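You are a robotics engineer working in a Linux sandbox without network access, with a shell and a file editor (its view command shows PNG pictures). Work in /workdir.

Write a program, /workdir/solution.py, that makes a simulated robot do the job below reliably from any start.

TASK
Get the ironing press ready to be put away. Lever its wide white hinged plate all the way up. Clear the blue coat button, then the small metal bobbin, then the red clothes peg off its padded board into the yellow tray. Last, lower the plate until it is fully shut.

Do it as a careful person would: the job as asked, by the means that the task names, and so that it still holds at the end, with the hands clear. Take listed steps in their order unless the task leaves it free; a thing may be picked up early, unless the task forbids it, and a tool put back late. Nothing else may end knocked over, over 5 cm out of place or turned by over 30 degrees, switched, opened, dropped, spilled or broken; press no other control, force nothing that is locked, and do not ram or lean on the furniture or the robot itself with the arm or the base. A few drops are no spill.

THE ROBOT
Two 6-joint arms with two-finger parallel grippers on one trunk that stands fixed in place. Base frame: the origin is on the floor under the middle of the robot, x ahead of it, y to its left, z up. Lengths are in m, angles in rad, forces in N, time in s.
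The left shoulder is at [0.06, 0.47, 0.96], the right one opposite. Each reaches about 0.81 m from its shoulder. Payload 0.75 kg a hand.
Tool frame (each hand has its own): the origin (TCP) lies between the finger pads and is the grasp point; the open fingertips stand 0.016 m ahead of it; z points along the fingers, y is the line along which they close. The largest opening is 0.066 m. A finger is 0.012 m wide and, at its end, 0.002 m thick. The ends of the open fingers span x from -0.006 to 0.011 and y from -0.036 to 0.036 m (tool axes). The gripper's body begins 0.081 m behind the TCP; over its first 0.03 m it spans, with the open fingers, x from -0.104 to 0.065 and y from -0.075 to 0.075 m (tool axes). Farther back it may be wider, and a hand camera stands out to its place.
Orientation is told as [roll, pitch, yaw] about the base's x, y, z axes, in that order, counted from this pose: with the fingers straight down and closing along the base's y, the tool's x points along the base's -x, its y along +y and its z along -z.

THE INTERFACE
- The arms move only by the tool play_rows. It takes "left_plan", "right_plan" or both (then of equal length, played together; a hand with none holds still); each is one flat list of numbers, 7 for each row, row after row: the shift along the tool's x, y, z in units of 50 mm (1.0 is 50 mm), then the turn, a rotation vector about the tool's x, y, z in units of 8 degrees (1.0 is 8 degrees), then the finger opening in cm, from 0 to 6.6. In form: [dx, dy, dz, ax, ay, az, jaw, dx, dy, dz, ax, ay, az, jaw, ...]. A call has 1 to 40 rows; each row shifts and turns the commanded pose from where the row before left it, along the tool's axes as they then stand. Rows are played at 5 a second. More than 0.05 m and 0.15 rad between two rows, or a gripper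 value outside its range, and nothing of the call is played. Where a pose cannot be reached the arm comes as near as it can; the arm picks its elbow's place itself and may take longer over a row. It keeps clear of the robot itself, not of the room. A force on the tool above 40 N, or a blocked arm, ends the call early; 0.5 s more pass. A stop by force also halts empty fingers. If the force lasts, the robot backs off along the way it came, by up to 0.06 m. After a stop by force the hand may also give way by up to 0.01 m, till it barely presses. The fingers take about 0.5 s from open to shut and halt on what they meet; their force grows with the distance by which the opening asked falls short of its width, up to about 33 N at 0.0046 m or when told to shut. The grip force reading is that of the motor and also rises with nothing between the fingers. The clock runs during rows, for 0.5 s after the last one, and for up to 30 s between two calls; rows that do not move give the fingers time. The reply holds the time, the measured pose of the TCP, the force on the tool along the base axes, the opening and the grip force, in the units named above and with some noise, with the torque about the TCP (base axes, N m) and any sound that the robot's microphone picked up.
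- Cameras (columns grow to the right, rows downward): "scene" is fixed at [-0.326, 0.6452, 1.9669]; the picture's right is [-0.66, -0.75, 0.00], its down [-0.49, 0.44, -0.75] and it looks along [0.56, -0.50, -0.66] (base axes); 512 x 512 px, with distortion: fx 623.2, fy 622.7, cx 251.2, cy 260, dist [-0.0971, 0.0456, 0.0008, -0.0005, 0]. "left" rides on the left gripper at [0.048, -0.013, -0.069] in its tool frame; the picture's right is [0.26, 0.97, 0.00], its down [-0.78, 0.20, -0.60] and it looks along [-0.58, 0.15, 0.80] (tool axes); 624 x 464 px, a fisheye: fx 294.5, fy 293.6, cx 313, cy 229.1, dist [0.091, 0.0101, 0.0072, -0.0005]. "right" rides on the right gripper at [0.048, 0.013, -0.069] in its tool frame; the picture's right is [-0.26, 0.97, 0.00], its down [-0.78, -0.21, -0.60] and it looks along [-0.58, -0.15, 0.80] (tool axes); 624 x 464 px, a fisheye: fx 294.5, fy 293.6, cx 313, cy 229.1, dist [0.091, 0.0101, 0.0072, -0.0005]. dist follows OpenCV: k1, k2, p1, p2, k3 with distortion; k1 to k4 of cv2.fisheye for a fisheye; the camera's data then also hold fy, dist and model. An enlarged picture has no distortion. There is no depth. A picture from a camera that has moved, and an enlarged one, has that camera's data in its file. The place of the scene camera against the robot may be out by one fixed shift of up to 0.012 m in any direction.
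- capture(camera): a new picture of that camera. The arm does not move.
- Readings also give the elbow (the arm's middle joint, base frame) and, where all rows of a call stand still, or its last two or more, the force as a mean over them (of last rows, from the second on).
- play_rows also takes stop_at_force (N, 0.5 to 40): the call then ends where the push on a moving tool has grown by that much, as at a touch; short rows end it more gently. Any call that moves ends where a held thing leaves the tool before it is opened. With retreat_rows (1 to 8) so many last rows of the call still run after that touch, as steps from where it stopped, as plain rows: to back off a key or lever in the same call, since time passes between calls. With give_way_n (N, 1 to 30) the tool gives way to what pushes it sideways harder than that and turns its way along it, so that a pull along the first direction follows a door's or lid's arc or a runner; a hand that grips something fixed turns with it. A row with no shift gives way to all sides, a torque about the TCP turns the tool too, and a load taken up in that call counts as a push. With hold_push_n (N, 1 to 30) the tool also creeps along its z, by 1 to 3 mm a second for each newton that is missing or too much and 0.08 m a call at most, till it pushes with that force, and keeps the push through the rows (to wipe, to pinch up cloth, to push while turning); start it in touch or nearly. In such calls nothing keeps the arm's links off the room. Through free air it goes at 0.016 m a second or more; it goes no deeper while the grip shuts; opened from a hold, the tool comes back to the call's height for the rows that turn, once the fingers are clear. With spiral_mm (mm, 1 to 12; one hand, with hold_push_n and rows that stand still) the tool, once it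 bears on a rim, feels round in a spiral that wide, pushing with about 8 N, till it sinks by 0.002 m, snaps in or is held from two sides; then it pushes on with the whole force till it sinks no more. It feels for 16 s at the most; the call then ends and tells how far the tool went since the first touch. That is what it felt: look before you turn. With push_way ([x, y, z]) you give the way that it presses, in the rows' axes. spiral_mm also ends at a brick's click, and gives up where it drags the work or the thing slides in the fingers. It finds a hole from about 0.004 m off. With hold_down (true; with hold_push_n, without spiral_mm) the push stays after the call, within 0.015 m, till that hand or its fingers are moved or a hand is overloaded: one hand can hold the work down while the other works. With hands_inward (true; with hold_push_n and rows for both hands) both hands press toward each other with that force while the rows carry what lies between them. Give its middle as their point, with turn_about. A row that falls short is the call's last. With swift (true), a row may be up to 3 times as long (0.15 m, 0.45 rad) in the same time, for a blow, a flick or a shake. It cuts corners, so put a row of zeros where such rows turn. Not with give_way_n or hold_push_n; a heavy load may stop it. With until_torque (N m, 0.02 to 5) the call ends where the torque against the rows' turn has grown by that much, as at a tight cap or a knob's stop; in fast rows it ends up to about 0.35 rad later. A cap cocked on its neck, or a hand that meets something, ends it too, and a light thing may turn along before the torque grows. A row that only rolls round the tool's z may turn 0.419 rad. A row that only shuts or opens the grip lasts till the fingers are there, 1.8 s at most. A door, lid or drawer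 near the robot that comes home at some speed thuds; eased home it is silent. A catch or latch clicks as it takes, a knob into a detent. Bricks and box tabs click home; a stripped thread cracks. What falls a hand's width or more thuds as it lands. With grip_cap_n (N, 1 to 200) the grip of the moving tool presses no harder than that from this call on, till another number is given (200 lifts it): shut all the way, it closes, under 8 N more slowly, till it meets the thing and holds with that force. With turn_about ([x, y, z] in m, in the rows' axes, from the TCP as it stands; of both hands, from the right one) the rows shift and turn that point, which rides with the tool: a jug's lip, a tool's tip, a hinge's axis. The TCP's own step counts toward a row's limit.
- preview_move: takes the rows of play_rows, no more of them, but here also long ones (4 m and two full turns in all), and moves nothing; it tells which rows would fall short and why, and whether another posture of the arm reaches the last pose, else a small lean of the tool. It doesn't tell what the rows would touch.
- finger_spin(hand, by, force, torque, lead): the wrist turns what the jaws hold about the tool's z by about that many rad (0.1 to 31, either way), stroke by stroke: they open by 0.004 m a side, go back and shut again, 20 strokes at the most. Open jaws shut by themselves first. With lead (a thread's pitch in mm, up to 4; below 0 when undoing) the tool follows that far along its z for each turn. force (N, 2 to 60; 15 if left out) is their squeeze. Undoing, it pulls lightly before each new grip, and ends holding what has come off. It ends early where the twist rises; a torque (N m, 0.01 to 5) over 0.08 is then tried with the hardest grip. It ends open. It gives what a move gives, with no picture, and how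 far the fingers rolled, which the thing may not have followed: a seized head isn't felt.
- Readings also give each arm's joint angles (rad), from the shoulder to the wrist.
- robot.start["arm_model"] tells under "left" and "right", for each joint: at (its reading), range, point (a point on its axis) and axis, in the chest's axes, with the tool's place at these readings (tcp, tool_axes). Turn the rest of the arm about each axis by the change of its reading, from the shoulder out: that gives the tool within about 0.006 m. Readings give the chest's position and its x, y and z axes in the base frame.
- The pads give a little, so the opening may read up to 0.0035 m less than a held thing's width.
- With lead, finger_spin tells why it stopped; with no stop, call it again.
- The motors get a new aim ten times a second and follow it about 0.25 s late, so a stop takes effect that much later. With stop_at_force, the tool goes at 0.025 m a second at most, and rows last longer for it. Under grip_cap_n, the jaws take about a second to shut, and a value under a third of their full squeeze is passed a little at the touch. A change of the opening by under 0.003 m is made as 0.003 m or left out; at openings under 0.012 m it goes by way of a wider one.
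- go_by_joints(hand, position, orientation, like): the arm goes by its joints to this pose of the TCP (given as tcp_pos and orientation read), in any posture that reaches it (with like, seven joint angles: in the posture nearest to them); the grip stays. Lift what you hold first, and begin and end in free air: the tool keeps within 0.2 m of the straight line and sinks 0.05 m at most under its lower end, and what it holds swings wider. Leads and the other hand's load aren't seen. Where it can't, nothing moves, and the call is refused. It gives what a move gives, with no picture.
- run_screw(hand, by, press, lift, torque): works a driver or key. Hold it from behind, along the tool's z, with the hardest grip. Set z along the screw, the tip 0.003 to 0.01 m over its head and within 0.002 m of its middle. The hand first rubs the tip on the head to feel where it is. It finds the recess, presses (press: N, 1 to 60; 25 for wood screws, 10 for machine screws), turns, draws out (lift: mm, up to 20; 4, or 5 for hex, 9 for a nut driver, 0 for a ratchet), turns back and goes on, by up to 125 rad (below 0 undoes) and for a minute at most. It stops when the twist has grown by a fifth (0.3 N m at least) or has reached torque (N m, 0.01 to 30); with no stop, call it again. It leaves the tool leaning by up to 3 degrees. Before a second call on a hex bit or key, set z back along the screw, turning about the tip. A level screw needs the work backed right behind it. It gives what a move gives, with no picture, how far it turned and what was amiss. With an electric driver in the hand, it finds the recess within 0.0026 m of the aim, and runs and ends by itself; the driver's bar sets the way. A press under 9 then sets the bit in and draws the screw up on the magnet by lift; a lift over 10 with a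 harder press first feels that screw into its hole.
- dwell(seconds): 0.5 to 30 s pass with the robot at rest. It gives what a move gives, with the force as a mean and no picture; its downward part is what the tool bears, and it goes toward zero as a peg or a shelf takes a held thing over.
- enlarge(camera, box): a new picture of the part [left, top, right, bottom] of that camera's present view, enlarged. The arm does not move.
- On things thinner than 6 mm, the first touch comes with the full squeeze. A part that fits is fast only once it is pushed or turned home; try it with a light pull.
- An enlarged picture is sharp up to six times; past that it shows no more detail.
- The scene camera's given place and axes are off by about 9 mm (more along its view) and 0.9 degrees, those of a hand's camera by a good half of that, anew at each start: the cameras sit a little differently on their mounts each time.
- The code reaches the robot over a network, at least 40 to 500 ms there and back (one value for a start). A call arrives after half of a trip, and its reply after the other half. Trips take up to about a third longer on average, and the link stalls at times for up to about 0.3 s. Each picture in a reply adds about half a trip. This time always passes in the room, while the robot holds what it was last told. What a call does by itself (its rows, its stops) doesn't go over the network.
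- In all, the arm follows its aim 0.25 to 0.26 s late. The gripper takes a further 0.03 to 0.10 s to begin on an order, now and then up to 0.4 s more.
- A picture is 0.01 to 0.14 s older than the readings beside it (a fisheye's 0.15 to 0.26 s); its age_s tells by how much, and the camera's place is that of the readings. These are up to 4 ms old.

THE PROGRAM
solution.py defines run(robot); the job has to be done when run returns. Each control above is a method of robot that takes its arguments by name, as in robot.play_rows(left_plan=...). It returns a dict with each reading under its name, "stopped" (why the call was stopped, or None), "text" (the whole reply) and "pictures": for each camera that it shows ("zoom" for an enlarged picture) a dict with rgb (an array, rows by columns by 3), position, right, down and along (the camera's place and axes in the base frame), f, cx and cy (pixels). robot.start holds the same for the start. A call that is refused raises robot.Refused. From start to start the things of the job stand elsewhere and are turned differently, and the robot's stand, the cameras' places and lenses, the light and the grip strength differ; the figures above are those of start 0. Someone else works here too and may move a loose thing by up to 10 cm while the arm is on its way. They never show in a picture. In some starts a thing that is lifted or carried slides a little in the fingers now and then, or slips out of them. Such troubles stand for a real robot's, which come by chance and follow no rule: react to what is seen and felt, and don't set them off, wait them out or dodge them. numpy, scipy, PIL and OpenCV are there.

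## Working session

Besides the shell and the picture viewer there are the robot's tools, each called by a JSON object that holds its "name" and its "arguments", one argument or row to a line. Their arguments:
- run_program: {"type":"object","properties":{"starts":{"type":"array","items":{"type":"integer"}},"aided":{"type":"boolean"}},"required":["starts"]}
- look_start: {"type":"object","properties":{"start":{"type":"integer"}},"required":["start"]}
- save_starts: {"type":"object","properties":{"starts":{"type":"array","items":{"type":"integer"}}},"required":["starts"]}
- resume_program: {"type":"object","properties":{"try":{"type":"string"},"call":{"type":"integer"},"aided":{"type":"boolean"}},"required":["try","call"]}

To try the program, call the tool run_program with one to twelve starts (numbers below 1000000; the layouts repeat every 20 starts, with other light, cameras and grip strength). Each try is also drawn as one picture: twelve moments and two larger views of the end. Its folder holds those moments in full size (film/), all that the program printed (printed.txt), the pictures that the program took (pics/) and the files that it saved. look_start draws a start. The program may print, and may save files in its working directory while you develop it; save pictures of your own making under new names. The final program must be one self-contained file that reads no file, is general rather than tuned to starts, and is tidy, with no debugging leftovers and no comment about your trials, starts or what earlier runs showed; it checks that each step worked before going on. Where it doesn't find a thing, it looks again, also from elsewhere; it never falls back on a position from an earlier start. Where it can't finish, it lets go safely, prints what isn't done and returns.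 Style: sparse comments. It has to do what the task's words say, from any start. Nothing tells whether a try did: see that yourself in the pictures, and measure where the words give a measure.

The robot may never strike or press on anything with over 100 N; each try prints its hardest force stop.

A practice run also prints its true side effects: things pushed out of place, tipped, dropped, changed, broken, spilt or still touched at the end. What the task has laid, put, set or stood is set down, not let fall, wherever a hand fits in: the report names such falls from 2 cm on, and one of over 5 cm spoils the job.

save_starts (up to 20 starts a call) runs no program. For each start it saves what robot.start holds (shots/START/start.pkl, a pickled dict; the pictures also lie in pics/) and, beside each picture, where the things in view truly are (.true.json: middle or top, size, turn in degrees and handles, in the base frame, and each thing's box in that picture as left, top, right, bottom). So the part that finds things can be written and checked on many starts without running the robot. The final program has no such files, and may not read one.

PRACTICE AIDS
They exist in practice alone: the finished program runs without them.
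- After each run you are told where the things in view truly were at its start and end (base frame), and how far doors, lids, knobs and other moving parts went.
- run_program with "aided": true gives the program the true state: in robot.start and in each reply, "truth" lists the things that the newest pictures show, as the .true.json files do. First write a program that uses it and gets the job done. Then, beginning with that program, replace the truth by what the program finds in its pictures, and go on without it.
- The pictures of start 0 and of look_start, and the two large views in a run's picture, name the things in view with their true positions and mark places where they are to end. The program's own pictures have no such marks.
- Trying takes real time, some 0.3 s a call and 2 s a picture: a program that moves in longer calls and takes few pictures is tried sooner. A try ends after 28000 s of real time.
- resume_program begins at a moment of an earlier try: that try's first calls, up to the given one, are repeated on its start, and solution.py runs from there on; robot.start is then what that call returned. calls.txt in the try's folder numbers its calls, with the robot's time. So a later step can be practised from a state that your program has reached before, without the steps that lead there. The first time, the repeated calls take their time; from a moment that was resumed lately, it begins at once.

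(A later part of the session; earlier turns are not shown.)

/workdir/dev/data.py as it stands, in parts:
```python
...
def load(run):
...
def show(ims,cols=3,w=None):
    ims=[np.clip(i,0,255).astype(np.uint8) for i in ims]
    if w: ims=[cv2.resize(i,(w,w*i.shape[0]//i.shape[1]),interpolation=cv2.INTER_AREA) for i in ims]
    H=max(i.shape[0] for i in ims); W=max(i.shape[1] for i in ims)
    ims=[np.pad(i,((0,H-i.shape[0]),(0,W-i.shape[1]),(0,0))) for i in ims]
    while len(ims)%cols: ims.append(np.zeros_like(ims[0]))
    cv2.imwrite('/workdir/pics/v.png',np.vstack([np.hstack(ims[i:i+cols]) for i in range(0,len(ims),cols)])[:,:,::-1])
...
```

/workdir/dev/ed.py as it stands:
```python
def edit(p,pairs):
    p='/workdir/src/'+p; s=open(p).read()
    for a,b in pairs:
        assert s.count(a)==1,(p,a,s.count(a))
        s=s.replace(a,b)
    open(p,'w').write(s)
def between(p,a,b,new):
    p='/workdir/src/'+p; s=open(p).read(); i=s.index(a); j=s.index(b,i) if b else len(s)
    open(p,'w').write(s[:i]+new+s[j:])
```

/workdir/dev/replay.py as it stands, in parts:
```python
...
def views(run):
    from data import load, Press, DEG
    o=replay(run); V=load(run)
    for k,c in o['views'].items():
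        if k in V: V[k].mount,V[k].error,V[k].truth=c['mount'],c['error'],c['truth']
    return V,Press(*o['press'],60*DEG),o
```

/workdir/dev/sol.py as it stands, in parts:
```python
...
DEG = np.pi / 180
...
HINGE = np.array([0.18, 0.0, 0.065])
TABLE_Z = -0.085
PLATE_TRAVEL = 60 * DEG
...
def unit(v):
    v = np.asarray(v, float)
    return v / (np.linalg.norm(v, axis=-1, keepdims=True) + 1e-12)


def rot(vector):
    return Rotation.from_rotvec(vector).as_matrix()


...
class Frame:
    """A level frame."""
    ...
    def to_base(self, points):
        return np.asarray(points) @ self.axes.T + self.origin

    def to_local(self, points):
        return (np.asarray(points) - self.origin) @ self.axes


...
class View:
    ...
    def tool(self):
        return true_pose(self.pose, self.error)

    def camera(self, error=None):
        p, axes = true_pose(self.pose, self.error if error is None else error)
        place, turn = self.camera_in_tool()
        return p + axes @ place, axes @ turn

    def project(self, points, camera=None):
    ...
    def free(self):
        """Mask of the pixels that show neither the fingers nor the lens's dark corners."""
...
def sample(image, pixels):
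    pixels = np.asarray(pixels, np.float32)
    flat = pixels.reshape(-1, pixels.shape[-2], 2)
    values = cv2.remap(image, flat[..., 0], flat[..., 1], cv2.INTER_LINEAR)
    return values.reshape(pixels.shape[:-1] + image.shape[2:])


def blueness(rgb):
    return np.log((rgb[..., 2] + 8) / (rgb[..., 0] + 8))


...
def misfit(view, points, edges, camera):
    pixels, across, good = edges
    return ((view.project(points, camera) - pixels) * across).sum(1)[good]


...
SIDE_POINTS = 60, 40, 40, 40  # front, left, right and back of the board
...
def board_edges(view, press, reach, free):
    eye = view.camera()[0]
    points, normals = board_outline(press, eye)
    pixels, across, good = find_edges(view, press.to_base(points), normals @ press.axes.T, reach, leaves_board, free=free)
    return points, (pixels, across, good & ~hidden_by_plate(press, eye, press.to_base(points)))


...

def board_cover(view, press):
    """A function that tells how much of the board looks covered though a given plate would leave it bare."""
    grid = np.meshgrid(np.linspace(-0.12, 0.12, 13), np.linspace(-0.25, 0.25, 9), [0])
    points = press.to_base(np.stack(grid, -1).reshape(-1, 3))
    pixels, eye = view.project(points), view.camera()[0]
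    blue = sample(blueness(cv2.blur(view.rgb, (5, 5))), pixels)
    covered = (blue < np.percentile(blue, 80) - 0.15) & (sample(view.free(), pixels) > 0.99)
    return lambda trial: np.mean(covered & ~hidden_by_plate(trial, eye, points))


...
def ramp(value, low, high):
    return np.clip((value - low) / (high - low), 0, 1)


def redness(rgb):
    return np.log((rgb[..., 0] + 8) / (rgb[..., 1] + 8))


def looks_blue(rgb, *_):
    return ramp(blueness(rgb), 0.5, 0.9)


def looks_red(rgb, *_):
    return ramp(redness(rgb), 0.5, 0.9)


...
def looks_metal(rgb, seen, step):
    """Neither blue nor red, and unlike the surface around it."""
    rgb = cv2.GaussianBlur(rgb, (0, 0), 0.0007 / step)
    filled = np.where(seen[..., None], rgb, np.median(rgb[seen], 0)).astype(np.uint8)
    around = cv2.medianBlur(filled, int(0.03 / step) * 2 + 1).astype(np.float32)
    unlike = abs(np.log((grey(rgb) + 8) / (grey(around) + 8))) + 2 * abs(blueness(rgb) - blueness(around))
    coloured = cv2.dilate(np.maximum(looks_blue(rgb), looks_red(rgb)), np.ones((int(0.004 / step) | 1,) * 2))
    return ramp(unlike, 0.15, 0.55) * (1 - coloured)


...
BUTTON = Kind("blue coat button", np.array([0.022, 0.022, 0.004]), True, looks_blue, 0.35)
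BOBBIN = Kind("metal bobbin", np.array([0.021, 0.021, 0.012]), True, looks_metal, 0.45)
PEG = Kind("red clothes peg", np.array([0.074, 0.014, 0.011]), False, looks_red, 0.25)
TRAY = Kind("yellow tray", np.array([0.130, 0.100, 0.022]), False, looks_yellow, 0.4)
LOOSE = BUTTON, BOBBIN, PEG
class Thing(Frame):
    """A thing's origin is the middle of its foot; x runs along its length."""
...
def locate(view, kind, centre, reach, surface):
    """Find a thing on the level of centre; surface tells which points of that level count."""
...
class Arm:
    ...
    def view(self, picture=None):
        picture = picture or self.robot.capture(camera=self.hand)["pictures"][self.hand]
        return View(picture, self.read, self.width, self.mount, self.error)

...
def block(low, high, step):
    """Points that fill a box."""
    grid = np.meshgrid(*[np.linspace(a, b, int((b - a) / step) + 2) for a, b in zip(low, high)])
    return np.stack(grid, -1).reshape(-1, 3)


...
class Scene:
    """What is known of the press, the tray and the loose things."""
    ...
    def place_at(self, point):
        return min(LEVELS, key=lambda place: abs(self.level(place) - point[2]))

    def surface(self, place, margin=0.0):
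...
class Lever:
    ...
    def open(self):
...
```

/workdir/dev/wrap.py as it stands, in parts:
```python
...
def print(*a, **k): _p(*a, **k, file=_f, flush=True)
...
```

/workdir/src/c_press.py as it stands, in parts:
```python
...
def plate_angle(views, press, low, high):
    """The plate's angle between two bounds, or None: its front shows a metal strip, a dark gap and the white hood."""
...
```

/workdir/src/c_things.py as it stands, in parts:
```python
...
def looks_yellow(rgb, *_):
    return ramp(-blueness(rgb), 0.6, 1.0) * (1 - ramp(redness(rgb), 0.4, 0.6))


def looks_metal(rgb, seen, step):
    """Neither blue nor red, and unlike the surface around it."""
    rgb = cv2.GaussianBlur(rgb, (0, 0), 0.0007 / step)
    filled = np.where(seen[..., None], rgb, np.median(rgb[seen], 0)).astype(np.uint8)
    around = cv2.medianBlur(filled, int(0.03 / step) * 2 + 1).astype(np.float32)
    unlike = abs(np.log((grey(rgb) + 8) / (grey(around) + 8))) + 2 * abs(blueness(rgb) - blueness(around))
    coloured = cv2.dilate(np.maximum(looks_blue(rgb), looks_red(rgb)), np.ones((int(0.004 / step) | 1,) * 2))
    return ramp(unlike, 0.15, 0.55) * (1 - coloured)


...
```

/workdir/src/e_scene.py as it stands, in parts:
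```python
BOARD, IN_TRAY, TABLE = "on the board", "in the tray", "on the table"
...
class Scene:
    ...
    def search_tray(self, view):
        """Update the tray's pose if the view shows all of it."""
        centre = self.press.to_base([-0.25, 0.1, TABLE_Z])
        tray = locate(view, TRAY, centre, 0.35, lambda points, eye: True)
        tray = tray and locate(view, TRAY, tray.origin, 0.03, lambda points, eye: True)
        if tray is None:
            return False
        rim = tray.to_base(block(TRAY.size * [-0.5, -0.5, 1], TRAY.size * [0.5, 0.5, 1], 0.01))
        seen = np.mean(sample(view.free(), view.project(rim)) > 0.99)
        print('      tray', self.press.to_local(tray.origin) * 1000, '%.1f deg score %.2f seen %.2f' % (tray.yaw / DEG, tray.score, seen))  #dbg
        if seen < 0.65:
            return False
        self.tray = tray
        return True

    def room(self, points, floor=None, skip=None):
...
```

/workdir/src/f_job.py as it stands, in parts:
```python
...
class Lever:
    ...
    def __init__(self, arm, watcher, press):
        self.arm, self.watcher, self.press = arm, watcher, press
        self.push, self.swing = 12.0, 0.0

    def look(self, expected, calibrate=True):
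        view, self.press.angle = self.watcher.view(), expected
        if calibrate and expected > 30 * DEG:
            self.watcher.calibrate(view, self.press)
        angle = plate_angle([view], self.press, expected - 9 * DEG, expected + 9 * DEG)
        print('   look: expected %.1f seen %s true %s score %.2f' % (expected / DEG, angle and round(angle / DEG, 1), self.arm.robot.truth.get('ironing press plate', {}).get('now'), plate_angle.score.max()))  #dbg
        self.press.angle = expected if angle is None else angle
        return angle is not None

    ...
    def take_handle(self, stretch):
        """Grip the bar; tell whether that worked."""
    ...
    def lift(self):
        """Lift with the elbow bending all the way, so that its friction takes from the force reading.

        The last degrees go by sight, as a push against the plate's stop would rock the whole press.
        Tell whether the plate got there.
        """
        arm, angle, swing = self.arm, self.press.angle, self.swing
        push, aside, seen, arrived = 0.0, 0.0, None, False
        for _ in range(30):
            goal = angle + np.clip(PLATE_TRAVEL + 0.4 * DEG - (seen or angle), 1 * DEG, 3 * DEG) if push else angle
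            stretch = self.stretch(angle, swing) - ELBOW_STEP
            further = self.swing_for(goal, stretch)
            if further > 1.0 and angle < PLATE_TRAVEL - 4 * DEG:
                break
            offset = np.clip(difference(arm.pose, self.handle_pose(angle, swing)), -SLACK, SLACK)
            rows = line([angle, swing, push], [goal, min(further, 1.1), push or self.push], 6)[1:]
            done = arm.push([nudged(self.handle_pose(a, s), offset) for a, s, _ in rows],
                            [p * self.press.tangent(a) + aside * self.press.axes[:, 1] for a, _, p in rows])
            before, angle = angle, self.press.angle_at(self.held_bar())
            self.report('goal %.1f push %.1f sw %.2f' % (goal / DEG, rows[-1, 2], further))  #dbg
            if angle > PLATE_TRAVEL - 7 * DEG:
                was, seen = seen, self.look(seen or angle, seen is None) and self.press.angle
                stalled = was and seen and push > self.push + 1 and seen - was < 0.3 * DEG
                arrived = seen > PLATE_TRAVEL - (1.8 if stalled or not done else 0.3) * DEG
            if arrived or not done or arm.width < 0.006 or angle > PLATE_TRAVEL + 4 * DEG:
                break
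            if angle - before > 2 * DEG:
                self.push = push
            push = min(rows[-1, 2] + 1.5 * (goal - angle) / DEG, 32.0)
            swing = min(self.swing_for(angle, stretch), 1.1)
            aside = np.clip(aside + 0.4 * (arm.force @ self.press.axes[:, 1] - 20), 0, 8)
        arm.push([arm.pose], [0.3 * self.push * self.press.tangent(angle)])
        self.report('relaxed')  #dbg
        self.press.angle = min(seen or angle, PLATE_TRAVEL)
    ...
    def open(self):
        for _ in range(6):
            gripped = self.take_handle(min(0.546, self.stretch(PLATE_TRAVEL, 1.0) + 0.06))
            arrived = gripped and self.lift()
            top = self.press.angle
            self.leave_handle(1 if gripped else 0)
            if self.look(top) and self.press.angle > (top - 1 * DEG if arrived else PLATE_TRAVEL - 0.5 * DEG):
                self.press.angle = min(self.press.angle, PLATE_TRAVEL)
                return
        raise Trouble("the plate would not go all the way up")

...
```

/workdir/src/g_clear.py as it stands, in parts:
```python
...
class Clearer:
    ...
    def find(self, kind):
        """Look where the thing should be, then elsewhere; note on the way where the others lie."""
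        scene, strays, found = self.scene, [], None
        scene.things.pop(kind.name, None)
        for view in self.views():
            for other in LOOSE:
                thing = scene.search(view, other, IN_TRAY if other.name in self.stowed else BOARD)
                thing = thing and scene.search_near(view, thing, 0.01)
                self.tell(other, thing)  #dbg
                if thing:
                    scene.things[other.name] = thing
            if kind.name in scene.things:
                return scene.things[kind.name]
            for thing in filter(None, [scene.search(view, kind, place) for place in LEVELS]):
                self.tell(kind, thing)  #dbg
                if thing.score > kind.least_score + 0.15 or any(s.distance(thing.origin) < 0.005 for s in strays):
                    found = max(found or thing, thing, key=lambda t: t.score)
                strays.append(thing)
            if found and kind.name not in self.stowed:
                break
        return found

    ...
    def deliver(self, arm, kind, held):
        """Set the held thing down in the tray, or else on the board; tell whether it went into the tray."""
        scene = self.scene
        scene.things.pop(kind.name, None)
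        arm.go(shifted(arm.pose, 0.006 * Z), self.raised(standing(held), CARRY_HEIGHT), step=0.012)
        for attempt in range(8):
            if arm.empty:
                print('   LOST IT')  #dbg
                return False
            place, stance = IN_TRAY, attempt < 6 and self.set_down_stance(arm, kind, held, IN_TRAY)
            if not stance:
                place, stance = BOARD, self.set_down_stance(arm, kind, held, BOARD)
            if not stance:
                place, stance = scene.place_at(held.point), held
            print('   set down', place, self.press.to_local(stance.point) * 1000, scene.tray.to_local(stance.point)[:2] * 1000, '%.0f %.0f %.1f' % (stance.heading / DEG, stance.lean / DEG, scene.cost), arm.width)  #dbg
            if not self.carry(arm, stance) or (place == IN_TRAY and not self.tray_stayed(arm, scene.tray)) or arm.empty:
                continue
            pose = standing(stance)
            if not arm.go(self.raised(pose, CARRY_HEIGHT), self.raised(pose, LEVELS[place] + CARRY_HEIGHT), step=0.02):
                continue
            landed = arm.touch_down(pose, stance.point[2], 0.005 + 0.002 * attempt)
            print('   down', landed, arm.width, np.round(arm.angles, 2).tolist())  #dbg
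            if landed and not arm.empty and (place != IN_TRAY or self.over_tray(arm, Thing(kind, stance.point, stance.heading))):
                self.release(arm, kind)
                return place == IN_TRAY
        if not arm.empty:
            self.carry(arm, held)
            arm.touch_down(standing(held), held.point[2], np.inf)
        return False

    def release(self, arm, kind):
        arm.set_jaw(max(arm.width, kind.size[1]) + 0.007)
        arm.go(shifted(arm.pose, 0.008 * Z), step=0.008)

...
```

```bash
cd /workdir/dev; cat > t42.py <<'E'
from data import *
from replay import views
ims=[]
for run in ('019_start5','019_start11','018_start0','018_start1','018_start7','018_start10'):
    V,press,o=views(run)
    fs=[f for f in o['finds'] if f[1]=='yellow tray' and f[4] and f[3]<0.05]
    f=fs[-1]; v=V[f[0]]; T=Frame(f[4][0],f[4][1])
    g=np.stack(np.meshgrid(np.arange(-.06,.06,.0004),np.arange(-.075,.075,.0004),[0.008],indexing='ij'),-1)[:,:,0][...,[1,0,2]]
    im=sample(v.rgb,v.project(T.to_base(g))); ims.append(im)
    for n in ('coat button','empty bobbin','clothes peg'):
        c=np.array(v.truth[n]['centre'])-v.truth['ironing press plate']['pivot']+HINGE
        px=v.project(press.to_base(c+[0,0,.002])+block([-.004,-.004,0],[.004,.004,0],.002)); col=np.median(sample(v.rgb,px),0)
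        print(run,f[0],n,col,'%.2f %.2f'%(blueness(col),redness(col)))
    col=np.median(im[60:-60,60:-60].reshape(-1,3),0); print('   floor',col,'%.2f %.2f'%(blueness(col),redness(col)))
show(ims,3)
E
python t42.py 2>&1 | grep -v "^replay"
```

```text
019_start5 149 coat button [133.5 150.7 200.9] 0.39 -0.11
019_start5 149 empty bobbin [200.3  72.4  59.5] -1.13 0.95
019_start5 149 clothes peg [211.9  78.7  67.6] -1.07 0.93
   floor [207.5 152.9  67.8] -1.05 0.29
019_start11 126 coat button [ 28.8  55.4 117. ] 1.22 -0.55
019_start11 126 empty bobbin [63.5 64.1 59.7] -0.05 -0.01
019_start11 126 clothes peg [213.8  88.3  77.5] -0.95 0.83
   floor [190.9 131.3  43.1] -1.36 0.36
018_start0 103 coat button [104.7 132.2 181.2] 0.52 -0.22
018_start0 103 empty bobbin [92.8 97.4 94.9] 0.02 -0.04
018_start0 103 clothes peg [159.4  44.6  38. ] -1.29 1.16
   floor [195.7 173.9  80.6] -0.83 0.11
018_start1 114 coat button [ 34.8  64.  125.4] 1.14 -0.52
018_start1 114 empty bobbin [58.5 54.6 44.5] -0.24 0.06
018_start1 114 clothes peg [205.2 132.9  50.9] -1.29 0.41
   floor [191.3 141.6  45.9] -1.31 0.29
018_start7 125 coat button [ 37.6  64.2 129.1] 1.10 -0.46
018_start7 125 empty bobbin [200.5 200.1 197.2] -0.02 0.00
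018_start7 125 clothes peg [206.6  98.9  75.5] -0.94 0.70
   floor [189.9 146.7  61. ] -1.05 0.25
018_start10 120 coat button [20.5 41.2 95. ] 1.29 -0.55
018_start10 120 empty bobbin [63.9 64.1 61.6] -0.03 -0.00
018_start10 120 clothes peg [182.6  85.6  58.1] -1.06 0.71
   floor [168.3 121.9  38.9] -1.32 0.31
```

View /workdir/pics/v.png

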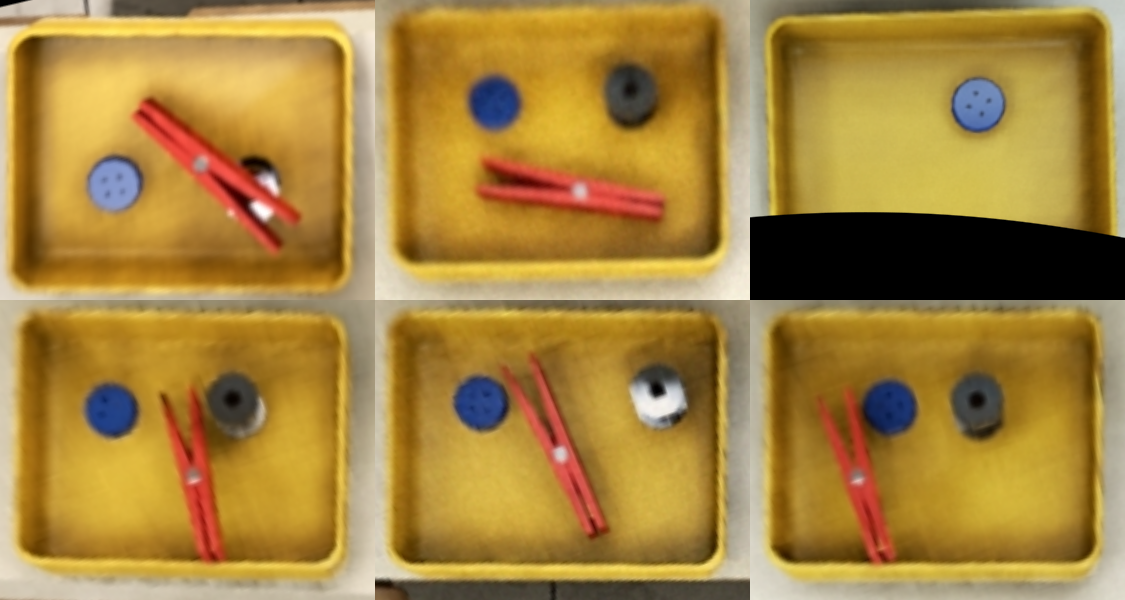

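```bash
cd /workdir/dev; cat > t43.py <<'E'
from data import *
from replay import views
out=[]
for run in ('015_start1','017_start3','019_start5','019_start11','018_start0','018_start1','018_start7','018_start10'):
    V,press,o=views(run)
    for n in sorted({f[0] for f in o['finds']}):
        v=V[n]
        if 'coat button' not in v.truth: continue
        c=press.to_base(np.array(v.truth['coat button']['centre'])-v.truth['ironing press plate']['pivot']+HINGE+[0,0,.002])
        if np.linalg.norm(c-v.tool()[0])<.012 and v.opening<.025: continue
        px=v.project(c+block([-.003,-.003,0],[.003,.003,0],.002))
        if sample(v.free(),px).min()<.99: continue
        col=np.median(sample(v.rgb,px),0)
        rp=v.project(c+0.022*rot(np.outer(np.arange(0,6.28,.2),Z))@X); ar=np.median(sample(v.rgb,rp)[sample(v.free(),rp)>.99],0)
        d=unit(v.camera()[0]-c)
        out.append((blueness(col),run,n,'board' if c[2]>.85 else 'tray',col,ar,np.arccos(d[2])/DEG))
out.sort(key=lambda r:r[0])
print(len(out))
for b,run,n,w,col,ar,a in out[:34]+out[-3:]: print(run,n,w,col.astype(int),ar.astype(int),'BR %.2f %.2f  BG %.2f %.2f  view %.0f'%(b,blueness(ar),np.log((col[2]+8)/(col[1]+8)),np.log((ar[2]+8)/(ar[1]+8)),a))
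bo=np.array([[blueness(ar),np.log((ar[2]+8)/(ar[1]+8))] for b,run,n,w,col,ar,a in out if w=='board']); print(bo.min(0)*100,bo.max(0)*100)
E
python t43.py 2>&1 | grep -v "^replay"
```

```text
139
018_start10 108 tray [131  30  17] [199 138  47] BR -1.71 -1.32  BG -0.41 -0.97  view 29
019_start11 113 tray [183  37  27] [191  93  36] BR -1.69 -1.50  BG -0.25 -0.82  view 29
017_start3 123 tray [225  46  35] [240 177  58] BR -1.68 -1.32  BG -0.23 -1.02  view 35
018_start7 105 tray [173  37  30] [179 100  38] BR -1.55 -1.39  BG -0.17 -0.84  view 29
018_start7 113 tray [178  44  39] [169  44  38] BR -1.37 -1.34  BG -0.11 -0.12  view 33
017_start3 118 tray [253 254 254] [253 239 114] BR 0.00 -0.76  BG 0.00 -0.70  view 45
017_start3 112 tray [253 254 254] [253 234 115] BR 0.01 -0.75  BG 0.00 -0.67  view 46
018_start0 133 tray [127 104 129] [188 128  74] BR 0.01 -0.87  BG 0.20 -0.50  view 35
018_start1 97 tray [186 188 194] [204 183 103] BR 0.04 -0.65  BG 0.03 -0.54  view 48
018_start7 100 tray [203 210 219] [180 163 104] BR 0.07 -0.51  BG 0.04 -0.42  view 44
019_start11 108 tray [168 179 184] [164 163 145] BR 0.09 -0.12  BG 0.03 -0.11  view 33
018_start1 56 board [145 148 163] [159 153 139] BR 0.11 -0.13  BG 0.09 -0.09  view 53
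018_start10 103 tray [174 188 196] [150 169 132] BR 0.11 -0.12  BG 0.04 -0.23  view 32
018_start0 129 tray [139 161 196] [179 155  81] BR 0.33 -0.74  BG 0.19 -0.60  view 28
017_start3 109 tray [146 164 210] [253 204  90] BR 0.35 -0.98  BG 0.24 -0.77  view 39
019_start5 149 tray [134 151 201] [208 162  65] BR 0.39 -1.08  BG 0.28 -0.84  view 29
019_start5 143 tray [120 137 182] [188 145  56] BR 0.39 -1.11  BG 0.27 -0.86  view 29
019_start5 145 tray [130 147 198] [207 159  63] BR 0.40 -1.11  BG 0.28 -0.86  view 29
018_start1 92 tray [104 121 162] [219 186  88] BR 0.42 -0.86  BG 0.28 -0.69  view 42
019_start5 72 tray [124 142 193] [223 180  71] BR 0.42 -1.07  BG 0.30 -0.86  view 27
019_start5 96 tray [123 142 193] [218 176  73] BR 0.43 -1.02  BG 0.29 -0.82  view 24
019_start5 108 tray [127 146 201] [231 187  74] BR 0.44 -1.06  BG 0.31 -0.86  view 28
019_start5 45 board [20 24 36] [41 41 42] BR 0.44 0.02  BG 0.33 0.02  view 76
019_start5 110 tray [123 142 195] [225 182  72] BR 0.44 -1.07  BG 0.30 -0.86  view 27
019_start5 81 tray [107 123 172] [198 158  62] BR 0.45 -1.08  BG 0.31 -0.86  view 27
019_start5 76 tray [120 139 193] [223 180  70] BR 0.45 -1.08  BG 0.32 -0.88  view 28
018_start7 95 tray [104 124 169] [187 146  55] BR 0.46 -1.13  BG 0.29 -0.89  view 37
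018_start7 60 board [ 70  82 118] [142 122 106] BR 0.49 -0.27  BG 0.34 -0.13  view 45
019_start5 51 board [21 25 40] [58 58 58] BR 0.49 0.01  BG 0.37 0.01  view 76
018_start0 87 tray [113 140 191] [204 184  89] BR 0.49 -0.78  BG 0.29 -0.68  view 22
018_start0 131 tray [101 126 171] [169 138  61] BR 0.49 -0.93  BG 0.29 -0.74  view 32
018_start0 91 tray [113 140 190] [203 183  88] BR 0.49 -0.78  BG 0.29 -0.68  view 22
018_start0 114 tray [111 138 188] [191 170  83] BR 0.50 -0.78  BG 0.29 -0.67  view 23
018_start0 112 tray [110 136 186] [191 174  86] BR 0.50 -0.74  BG 0.30 -0.66  view 24
018_start0 56 board [13 34 84] [ 85  99 108] BR 1.47 0.22  BG 0.79 0.08  view 49
018_start0 77 board [14 34 89] [148 151 144] BR 1.47 -0.03  BG 0.82 -0.05  view 43
018_start0 60 board [12 32 81] [ 90 106 117] BR 1.47 0.24  BG 0.78 0.09  view 49
[-27.2 -14.8] [24.1  8.6]
```

```bash
cd /workdir/dev; cat > e1.py <<'E'
from ed import *
edit('c_things.py',[
('''def looks_blue(rgb, *_):
    return ramp(blueness(rgb), 0.5, 0.9)
''','''def looks_blue(rgb, seen, _):
    """Nearer to violet than the board's cloth, which holds under glare too."""
    tint = np.log((rgb[..., 2] + 8) / (rgb[..., 1] + 8))
    return ramp(tint - max(np.median(tint[seen]), 0), 0.1, 0.22) * ramp(blueness(rgb), 0.2, 0.35)
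'''),
("np.maximum(looks_blue(rgb), looks_red(rgb))","np.maximum(looks_blue(rgb, seen, step), looks_red(rgb))"),
])
edit('c_press.py',[
('''def board_cover(''','''def tipping(view, press):
    """By how much the board's front edge shows the press to be tipped back over its rear foot."""
    points, (pixels, across, good) = board_edges(view, press, 6, view.free())
    front = pixels, across, good & (np.arange(len(points)) < SIDE_POINTS[0])
    foot = HINGE * X + TABLE_Z * Z
    level, tipped = (misfit(view, press.to_base((points - foot) @ rot(Y * turn).T + foot), front, None) for turn in (0, DEG))
    return DEG * np.median(level / (level - tipped)) if len(level) > 10 else 0.0


def board_cover('''),
])
E
python e1.py; cat > t44.py <<'E'
from data import *
from replay import views
import sol
for run in ('017_start1','017_start3','019_start5','018_start7','018_start10','018_start0'):
    V,press,o=views(run)
    first=min(f[0] for f in o['finds'])
    print(run,[(n,round(V[n].truth['ironing press plate']['now'],1),round(tipping(V[n],press)/DEG,2)) for n in o['views'] if isinstance(n,int) and n<first and V[n].hand=='left' and V[n].truth['ironing press plate']['now']>50])
for run in ('015_start1','017_start3','019_start5','019_start11','018_start0','018_start1','018_start7','018_start10'):
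    V,press,o=views(run); sc=Scene(press); res={}
    for n,name,centre,reach,t in o['finds']:
        v=V[n]
        if name=='yellow tray':
            if t: sc.tray=Thing(TRAY,t[0],t[1])
            continue
        kind={k.name:k for k in LOOSE}[name]
        if kind is PEG: continue
        place=sc.place_at(centre); th=locate(v,kind,centre,reach,sc.surface(place,0.008 if reach<.05 else 0))
        tn={BUTTON.name:'coat button',BOBBIN.name:'empty bobbin'}[name]
        tr=press.to_base(np.array(v.truth[tn]['centre'])-v.truth['ironing press plate']['pivot']+HINGE)
        e=lambda p: round(1000*np.linalg.norm((p-tr)[:2]))
        a=t and (e(t[0]),round(float(t[2]),2)); b=th and (e(th.origin),round(float(th.score),2))
        if (a is None)!=(b is None) or a and (abs(a[0]-b[0])>1 or b[1]<a[1]-.1 or b[1]<.45): print(run,n,name,place,reach,a,b)
E
python t44.py 2>&1 | grep -v "^replay"; python - <<'E'
import pickle
n,kw,r=pickle.load(open('/workdir/runs/019_start5/rec139.pkl','rb')); print(r['text'][:500], r['left_tcp_pos'], len(kw['left_plan'])//7)
E
```

```text
Traceback (most recent call last):
  File "/workdir/dev/t44.py", line 6, in <module>
    first=min(f[0] for f in o['finds'])
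ValueError: min() iterable argument is empty
t: 209.1
left_tcp_pos: [0.378, 0.2049, 0.8262]
left_orientation: [-0.007, -0.164, -0.926]
left_contact_force: [0.0, 1.6, 0.1]
left_mean force: [-0.48, 1.42, 0.13]
left_ft_torque: [-0.06, 0.07, 0.03]
left_width: 0.0212
left_gripper_force: 0.1
left_joint angles: [0.672, 0.347, 0.0, 1.948, 0.077, 0.693, -0.312]
left_elbow: [0.1839, 0.3719, 1.222]
left hand out of reach, approached as far as the arm can: row 1 (row 1: the arm can't take that pose from this posture; short by 0.0 m and 0.052 rad)
righ [0.378, 0.2049, 0.8262] 3
```

```bash
cd /workdir/dev; python - <<'E'
s=open('t44.py').read()
s=s.replace("first=min(f[0] for f in o['finds'])","first=min([f[0] for f in o['finds']]+[999])").replace("    V,press,o=views(run)\n    first","    V,press,o=views(run)\n    first")
open('t44.py','w').write(s)
E
python t44.py 2>&1 | grep -v "^replay"
```

```text
017_start1 [(31, 56.5, np.float64(0.06)), (33, 59.3, np.float64(0.05)), (35, 60.0, np.float64(0.22)), (37, 60.0, np.float64(0.99)), (39, 60.0, np.float64(1.68)), (41, 60.0, np.float64(2.33)), (47, 59.3, np.float64(0.09)), (65, 57.7, np.float64(0.05)), (67, 57.8, np.float64(0.06)), (69, 60.0, np.float64(0.22)), (71, 60.0, np.float64(0.92)), (73, 60.0, np.float64(1.64)), (75, 60.0, np.float64(2.42)), (77, 60.0, 0.0), (79, 60.0, 0.0), (81, 60.0, 0.0), (87, 55.5, np.float64(0.03)), (95, 55.5, np.float64(0.05)), (98, 59.1, np.float64(0.04)), (100, 60.0, np.float64(1.21)), (102, 60.0, np.float64(1.97)), (104, 60.0, 0.0), (106, 60.0, 0.0), (108, 60.0, 0.0), (114, 59.3, np.float64(0.04)), (121, 59.3, np.float64(0.06)), (123, 59.3, np.float64(0.05)), (125, 60.0, np.float64(0.62)), (127, 60.0, np.float64(1.04)), (129, 60.0, np.float64(1.17)), (135, 60.0, np.float64(0.04)), (142, 60.0, np.float64(0.03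)), (144, 60.0, np.float64(0.05)), (146, 60.0, np.float64(0.97)), (148, 60.0, np.float64(1.71)), (150, 60.0, np.float64(2.54)), (152, 60.0, 0.0), (154, 60.0, 0.0), (156, 60.0, 0.0), (158, 60.0, 0.0), (164, 59.4, np.float64(0.05)), (171, 59.5, np.float64(0.04)), (173, 59.7, np.float64(0.05)), (175, 60.0, np.float64(1.27)), (177, 60.0, np.float64(2.13)), (179, 60.0, 0.0), (181, 60.0, 0.0), (183, 60.0, 0.0), (185, 60.0, 0.0), (192, 59.7, np.float64(0.05))]
017_start3 [(34, 55.9, np.float64(0.02)), (36, 58.8, np.float64(0.04)), (38, 60.0, np.float64(0.01)), (40, 60.0, np.float64(0.02)), (42, 60.0, np.float64(0.02)), (48, 60.0, np.float64(0.01))]
019_start5 [(24, 54.7, np.float64(-0.0)), (26, 57.2, np.float64(-0.02)), (28, 58.5, np.float64(-0.02)), (34, 58.5, np.float64(0.01))]
018_start7 [(26, 54.3, np.float64(-0.11)), (28, 57.3, np.float64(0.16)), (30, 60.0, np.float64(0.16)), (36, 60.0, np.float64(-0.11))]
018_start10 [(26, 53.2, np.float64(-0.0)), (28, 55.8, np.float64(0.0)), (30, 58.1, np.float64(-0.0)), (32, 60.0, np.float64(-0.0)), (38, 60.0, np.float64(0.0))]
018_start0 [(26, 54.8, np.float64(-0.06)), (32, 54.8, np.float64(-0.06)), (39, 54.8, np.float64(-0.05)), (41, 55.2, np.float64(-0.07)), (43, 58.0, np.float64(-0.05)), (45, 60.0, np.float64(-0.08)), (51, 60.0, np.float64(0.0))]
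015_start1 86 metal bobbin on the board 0.01 (0, 0.7) (2, 0.84)
015_start1 88 metal bobbin on the board 0.025 (3, 0.58) (6, 0.67)
015_start1 105 metal bobbin on the board 0.35 (0, 0.68) (2, 0.81)
015_start1 121 metal bobbin on the board 0.35 (0, 0.67) (2, 0.81)
015_start1 121 metal bobbin on the board 0.01 (1, 0.69) (3, 0.83)
015_start1 132 metal bobbin on the board 0.35 (0, 0.69) (2, 0.82)
015_start1 132 metal bobbin on the board 0.01 (1, 0.71) (3, 0.83)
015_start1 140 metal bobbin on the board 0.02 None (6, 0.49)
017_start3 53 blue coat button on the board 0.025 (3, 0.89) (1, 0.95)
017_start3 85 metal bobbin on the board 0.025 (2, 0.85) (0, 0.83)
019_start5 39 blue coat button on the board 0.02 (5, 0.45) (3, 0.87)
019_start5 45 blue coat button on the board 0.02 None (3, 0.84)
019_start5 51 blue coat button on the board 0.02 None (3, 0.84)
019_start5 72 blue coat button in the tray 0.09 None (2, 0.72)
019_start5 72 blue coat button in the tray 0.09 None (2, 0.72)
019_start5 76 blue coat button in the tray 0.09 None (2, 0.73)
019_start5 81 blue coat button in the tray 0.09 None (2, 0.75)
019_start5 108 blue coat button in the tray 0.09 None (2, 0.74)
019_start5 108 metal bobbin in the tray 0.09 (55, 0.69) (4, 0.68)
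019_start5 108 metal bobbin in the tray 0.01 (54, 0.8) None
019_start5 110 blue coat button in the tray 0.09 None (1, 0.73)
019_start5 110 metal bobbin in the tray 0.09 (54, 0.68) (3, 0.68)
019_start5 110 metal bobbin in the tray 0.01 (54, 0.79) None
019_start5 143 blue coat button in the tray 0.09 None (3, 0.73)
019_start5 143 metal bobbin in the tray 0.09 (55, 0.85) (47, 0.51)
019_start5 143 metal bobbin in the tray 0.01 (54, 0.81) None
019_start5 145 blue coat button in the tray 0.09 None (2, 0.74)
019_start5 145 metal bobbin in the tray 0.09 (55, 0.85) (47, 0.51)
019_start5 145 metal bobbin in the tray 0.01 (54, 0.81) None
019_start5 145 blue coat button in the tray 0.09 None (2, 0.74)
019_start5 149 blue coat button in the tray 0.09 None (2, 0.73)
019_start5 149 metal bobbin in the tray 0.09 (55, 0.86) (47, 0.52)
019_start5 149 metal bobbin in the tray 0.01 (54, 0.81) None
019_start11 40 blue coat button on the board 0.02 (4, 0.92) (2, 0.93)
019_start11 68 blue coat button in the tray 0.09 (3, 0.58) (1, 0.71)
019_start11 68 blue coat button in the tray 0.01 (3, 0.58) (1, 0.71)
019_start11 100 metal bobbin in the tray 0.09 (3, 0.46) (76, 0.46)
018_start0 87 blue coat button in the tray 0.09 None (2, 0.77)
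018_start0 87 blue coat button in the tray 0.09 None (2, 0.77)
018_start0 91 blue coat button in the tray 0.09 None (1, 0.78)
018_start0 112 blue coat button in the tray 0.09 None (1, 0.78)
018_start0 114 blue coat button in the tray 0.09 None (1, 0.77)
018_start0 143 blue coat button in the tray 0.09 None (2, 0.81)
018_start0 145 metal bobbin in the tray 0.09 None (57, 0.47)
```

```bash
cd /workdir/dev; cat > e1.py <<'E'
from ed import *
edit('c_things.py',[
('"""Neither blue nor red, and unlike the surface around it."""','"""Neither blue, red nor yellow, and unlike the surface around it."""'),
("return ramp(unlike, 0.15, 0.55) * (1 - coloured)","return ramp(unlike, 0.15, 0.55) * (1 - coloured) * (1 - looks_yellow(rgb))"),
])
edit('c_press.py',[("board_edges(view, press, 6, view.free())\n    front","board_edges(view, press, 10, view.free())\n    front")])
edit('f_job.py',[
("self.push, self.swing = 12.0, 0.0","self.push, self.swing, self.tipped = 12.0, 0.0, 0.0"),
("""        print('   look: expected %.1f seen %s true %s score %.2f' % (expected / DEG, angle and round(angle / DEG, 1), self.arm.robot.truth.get('ironing press plate', {}).get('now'), plate_angle.score.max()))  #dbg
        self.press.angle = expected if angle is None else angle
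""","""        self.tipped = tipping(view, self.press)
        print('   look: expected %.1f seen %s true %s tipped %.2f score %.2f' % (expected / DEG, angle and round(angle / DEG, 1), self.arm.robot.truth.get('ironing press plate', {}).get('now'), self.tipped / DEG, plate_angle.score.max()))  #dbg
        self.press.angle = expected if angle is None else angle
"""),
("""        The last degrees go by sight, as a push against the plate's stop would rock the whole press.
        Tell whether the plate got there.
""","""        The last degrees go in small, watched steps: at its stop the plate stalls or begins to tip the press.
        Tell whether it got there.
"""),
("goal = angle + np.clip(PLATE_TRAVEL + 0.4 * DEG - (seen or angle), 1 * DEG, 3 * DEG) if push else angle",
 "goal = angle + np.clip(PLATE_TRAVEL + 0.4 * DEG - (seen or angle), 0.8 * DEG, 3 * DEG) if push else angle"),
("""            if angle > PLATE_TRAVEL - 7 * DEG:
                was, seen = seen, self.look(seen or angle, seen is None) and self.press.angle
                stalled = was and seen and push > self.push + 1 and seen - was < 0.3 * DEG
                arrived = seen > PLATE_TRAVEL - (1.8 if stalled or not done else 0.3) * DEG
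            if arrived or not done or arm.width < 0.006 or angle > PLATE_TRAVEL + 4 * DEG:
""","""            if angle > PLATE_TRAVEL - 12 * DEG:
                was, seen = seen, self.look(seen or angle, seen is None) and self.press.angle
                stalled = self.tipped > 0.25 * DEG or (was and seen and push > self.push + 0.8 and seen - was < 0.25 * DEG)
                arrived = seen > PLATE_TRAVEL + (-1.5 if stalled else 1.7 if done else -0.3) * DEG
            if arrived or not done or arm.width < 0.006 or angle > PLATE_TRAVEL + 4 * DEG or (seen and self.tipped > DEG):
"""),
("""        for _ in range(6):
            gripped = self.take_handle(min(0.546""","""        for attempt in range(6):
            gripped = self.take_handle(min(0.546"""),
("""            if self.look(top) and self.press.angle > (top - 1 * DEG if arrived else PLATE_TRAVEL - 0.5 * DEG):
""","""            enough = top - 1 * DEG if arrived else PLATE_TRAVEL + (1.5 if attempt < 3 else -0.5) * DEG
            if self.look(top) and self.press.angle > enough:
"""),
])
edit('e_scene.py',[
("""        self.tray = tray
        return True
""","""        if self.tray:
            turn = (tray.yaw - self.tray.yaw + np.pi / 2) % np.pi - np.pi / 2
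            tray = Thing(TRAY, tray.origin, self.tray.yaw + turn)
            for name, thing in self.things.items():
                if self.place_at(thing.origin) == IN_TRAY:
                    self.things[name] = Thing(thing.kind, tray.to_base(self.tray.to_local(thing.origin)), thing.yaw + turn)
        self.tray = tray
        return True
"""),
('"""Update the tray\'s pose if the view shows all of it."""','"""Update the pose of the tray and of what lies in it, if the view shows enough of it."""'),
])
edit('g_clear.py',[
("""        scene, strays, found = self.scene, [], None
        scene.things.pop(kind.name, None)
        for view in self.views():
""","""        scene, strays, found = self.scene, [], None
        for view in self.views():
            known = scene.things.get(kind.name)
"""),
("""            if kind.name in scene.things:
                return scene.things[kind.name]
""","""            if scene.things.get(kind.name) is not known:
                return scene.things[kind.name]
"""),
("""                self.release(arm, kind)
                return place == IN_TRAY
""","""                self.release(arm, kind)
                scene.things[kind.name] = Thing(kind, stance.point, stance.heading)
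                return place == IN_TRAY
"""),
])
E
python e1.py; python t44.py 2>&1 | grep -v "^replay" | grep "bobbin in the tray"; cd ..; bash dev/build.sh dev; python -c "import solution"
```

```text
017_start3 133 metal bobbin in the tray 0.09 (1, 0.64) (3, 0.9)
019_start5 108 metal bobbin in the tray 0.09 (55, 0.69) (2, 0.84)
019_start5 108 metal bobbin in the tray 0.01 (54, 0.8) None
019_start5 110 metal bobbin in the tray 0.09 (54, 0.68) (2, 0.85)
019_start5 110 metal bobbin in the tray 0.01 (54, 0.79) None
019_start5 143 metal bobbin in the tray 0.09 (55, 0.85) None
019_start5 143 metal bobbin in the tray 0.01 (54, 0.81) None
019_start5 145 metal bobbin in the tray 0.09 (55, 0.85) None
019_start5 145 metal bobbin in the tray 0.01 (54, 0.81) None
019_start5 149 metal bobbin in the tray 0.09 (55, 0.86) (48, 0.46)
019_start5 149 metal bobbin in the tray 0.01 (54, 0.81) None
019_start11 96 metal bobbin in the tray 0.09 None (2, 0.8)
019_start11 96 metal bobbin in the tray 0.09 None (2, 0.8)
019_start11 98 metal bobbin in the tray 0.09 (78, 0.48) (3, 0.89)
019_start11 98 metal bobbin in the tray 0.09 (78, 0.48) (3, 0.89)
019_start11 100 metal bobbin in the tray 0.09 (3, 0.46) (1, 0.95)
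019_start11 100 metal bobbin in the tray 0.01 (3, 0.53) (1, 0.95)
019_start11 102 metal bobbin in the tray 0.09 None (2, 0.79)
019_start11 122 metal bobbin in the tray 0.09 (0, 0.49) (2, 0.79)
019_start11 124 metal bobbin in the tray 0.09 (0, 0.49) (3, 0.77)
018_start0 112 metal bobbin in the tray 0.09 (1, 0.72) (3, 0.8)
018_start0 114 metal bobbin in the tray 0.09 (1, 0.69) (3, 0.79)
018_start0 145 metal bobbin in the tray 0.09 None (4, 0.82)
018_start1 90 metal bobbin in the tray 0.09 (0, 0.59) (2, 0.93)
018_start1 90 metal bobbin in the tray 0.01 (0, 0.69) (2, 0.93)
018_start1 114 metal bobbin in the tray 0.01 (8, 0.69) (5, 0.94)
018_start7 91 metal bobbin in the tray 0.01 (6, 0.63) (1, 0.88)
018_start7 93 metal bobbin in the tray 0.01 (6, 0.62) (1, 0.89)
018_start7 125 metal bobbin in the tray 0.09 (0, 0.49) (2, 0.9)
018_start7 125 metal bobbin in the tray 0.01 None (2, 0.9)
018_start10 87 metal bobbin in the tray 0.09 None (3, 0.96)
018_start10 87 metal bobbin in the tray 0.09 None (3, 0.96)
018_start10 89 metal bobbin in the tray 0.09 None (5, 0.88)
018_start10 89 metal bobbin in the tray 0.09 None (5, 0.88)
018_start10 91 metal bobbin in the tray 0.09 None (3, 0.93)
018_start10 91 metal bobbin in the tray 0.09 None (3, 0.93)
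018_start10 93 metal bobbin in the tray 0.01 (7, 0.57) (5, 0.8)
018_start10 95 metal bobbin in the tray 0.09 None (3, 0.91)
018_start10 120 metal bobbin in the tray 0.09 (1, 0.48) (3, 0.91)
018_start10 120 metal bobbin in the tray 0.01 (1, 0.51) (3, 0.91)
```

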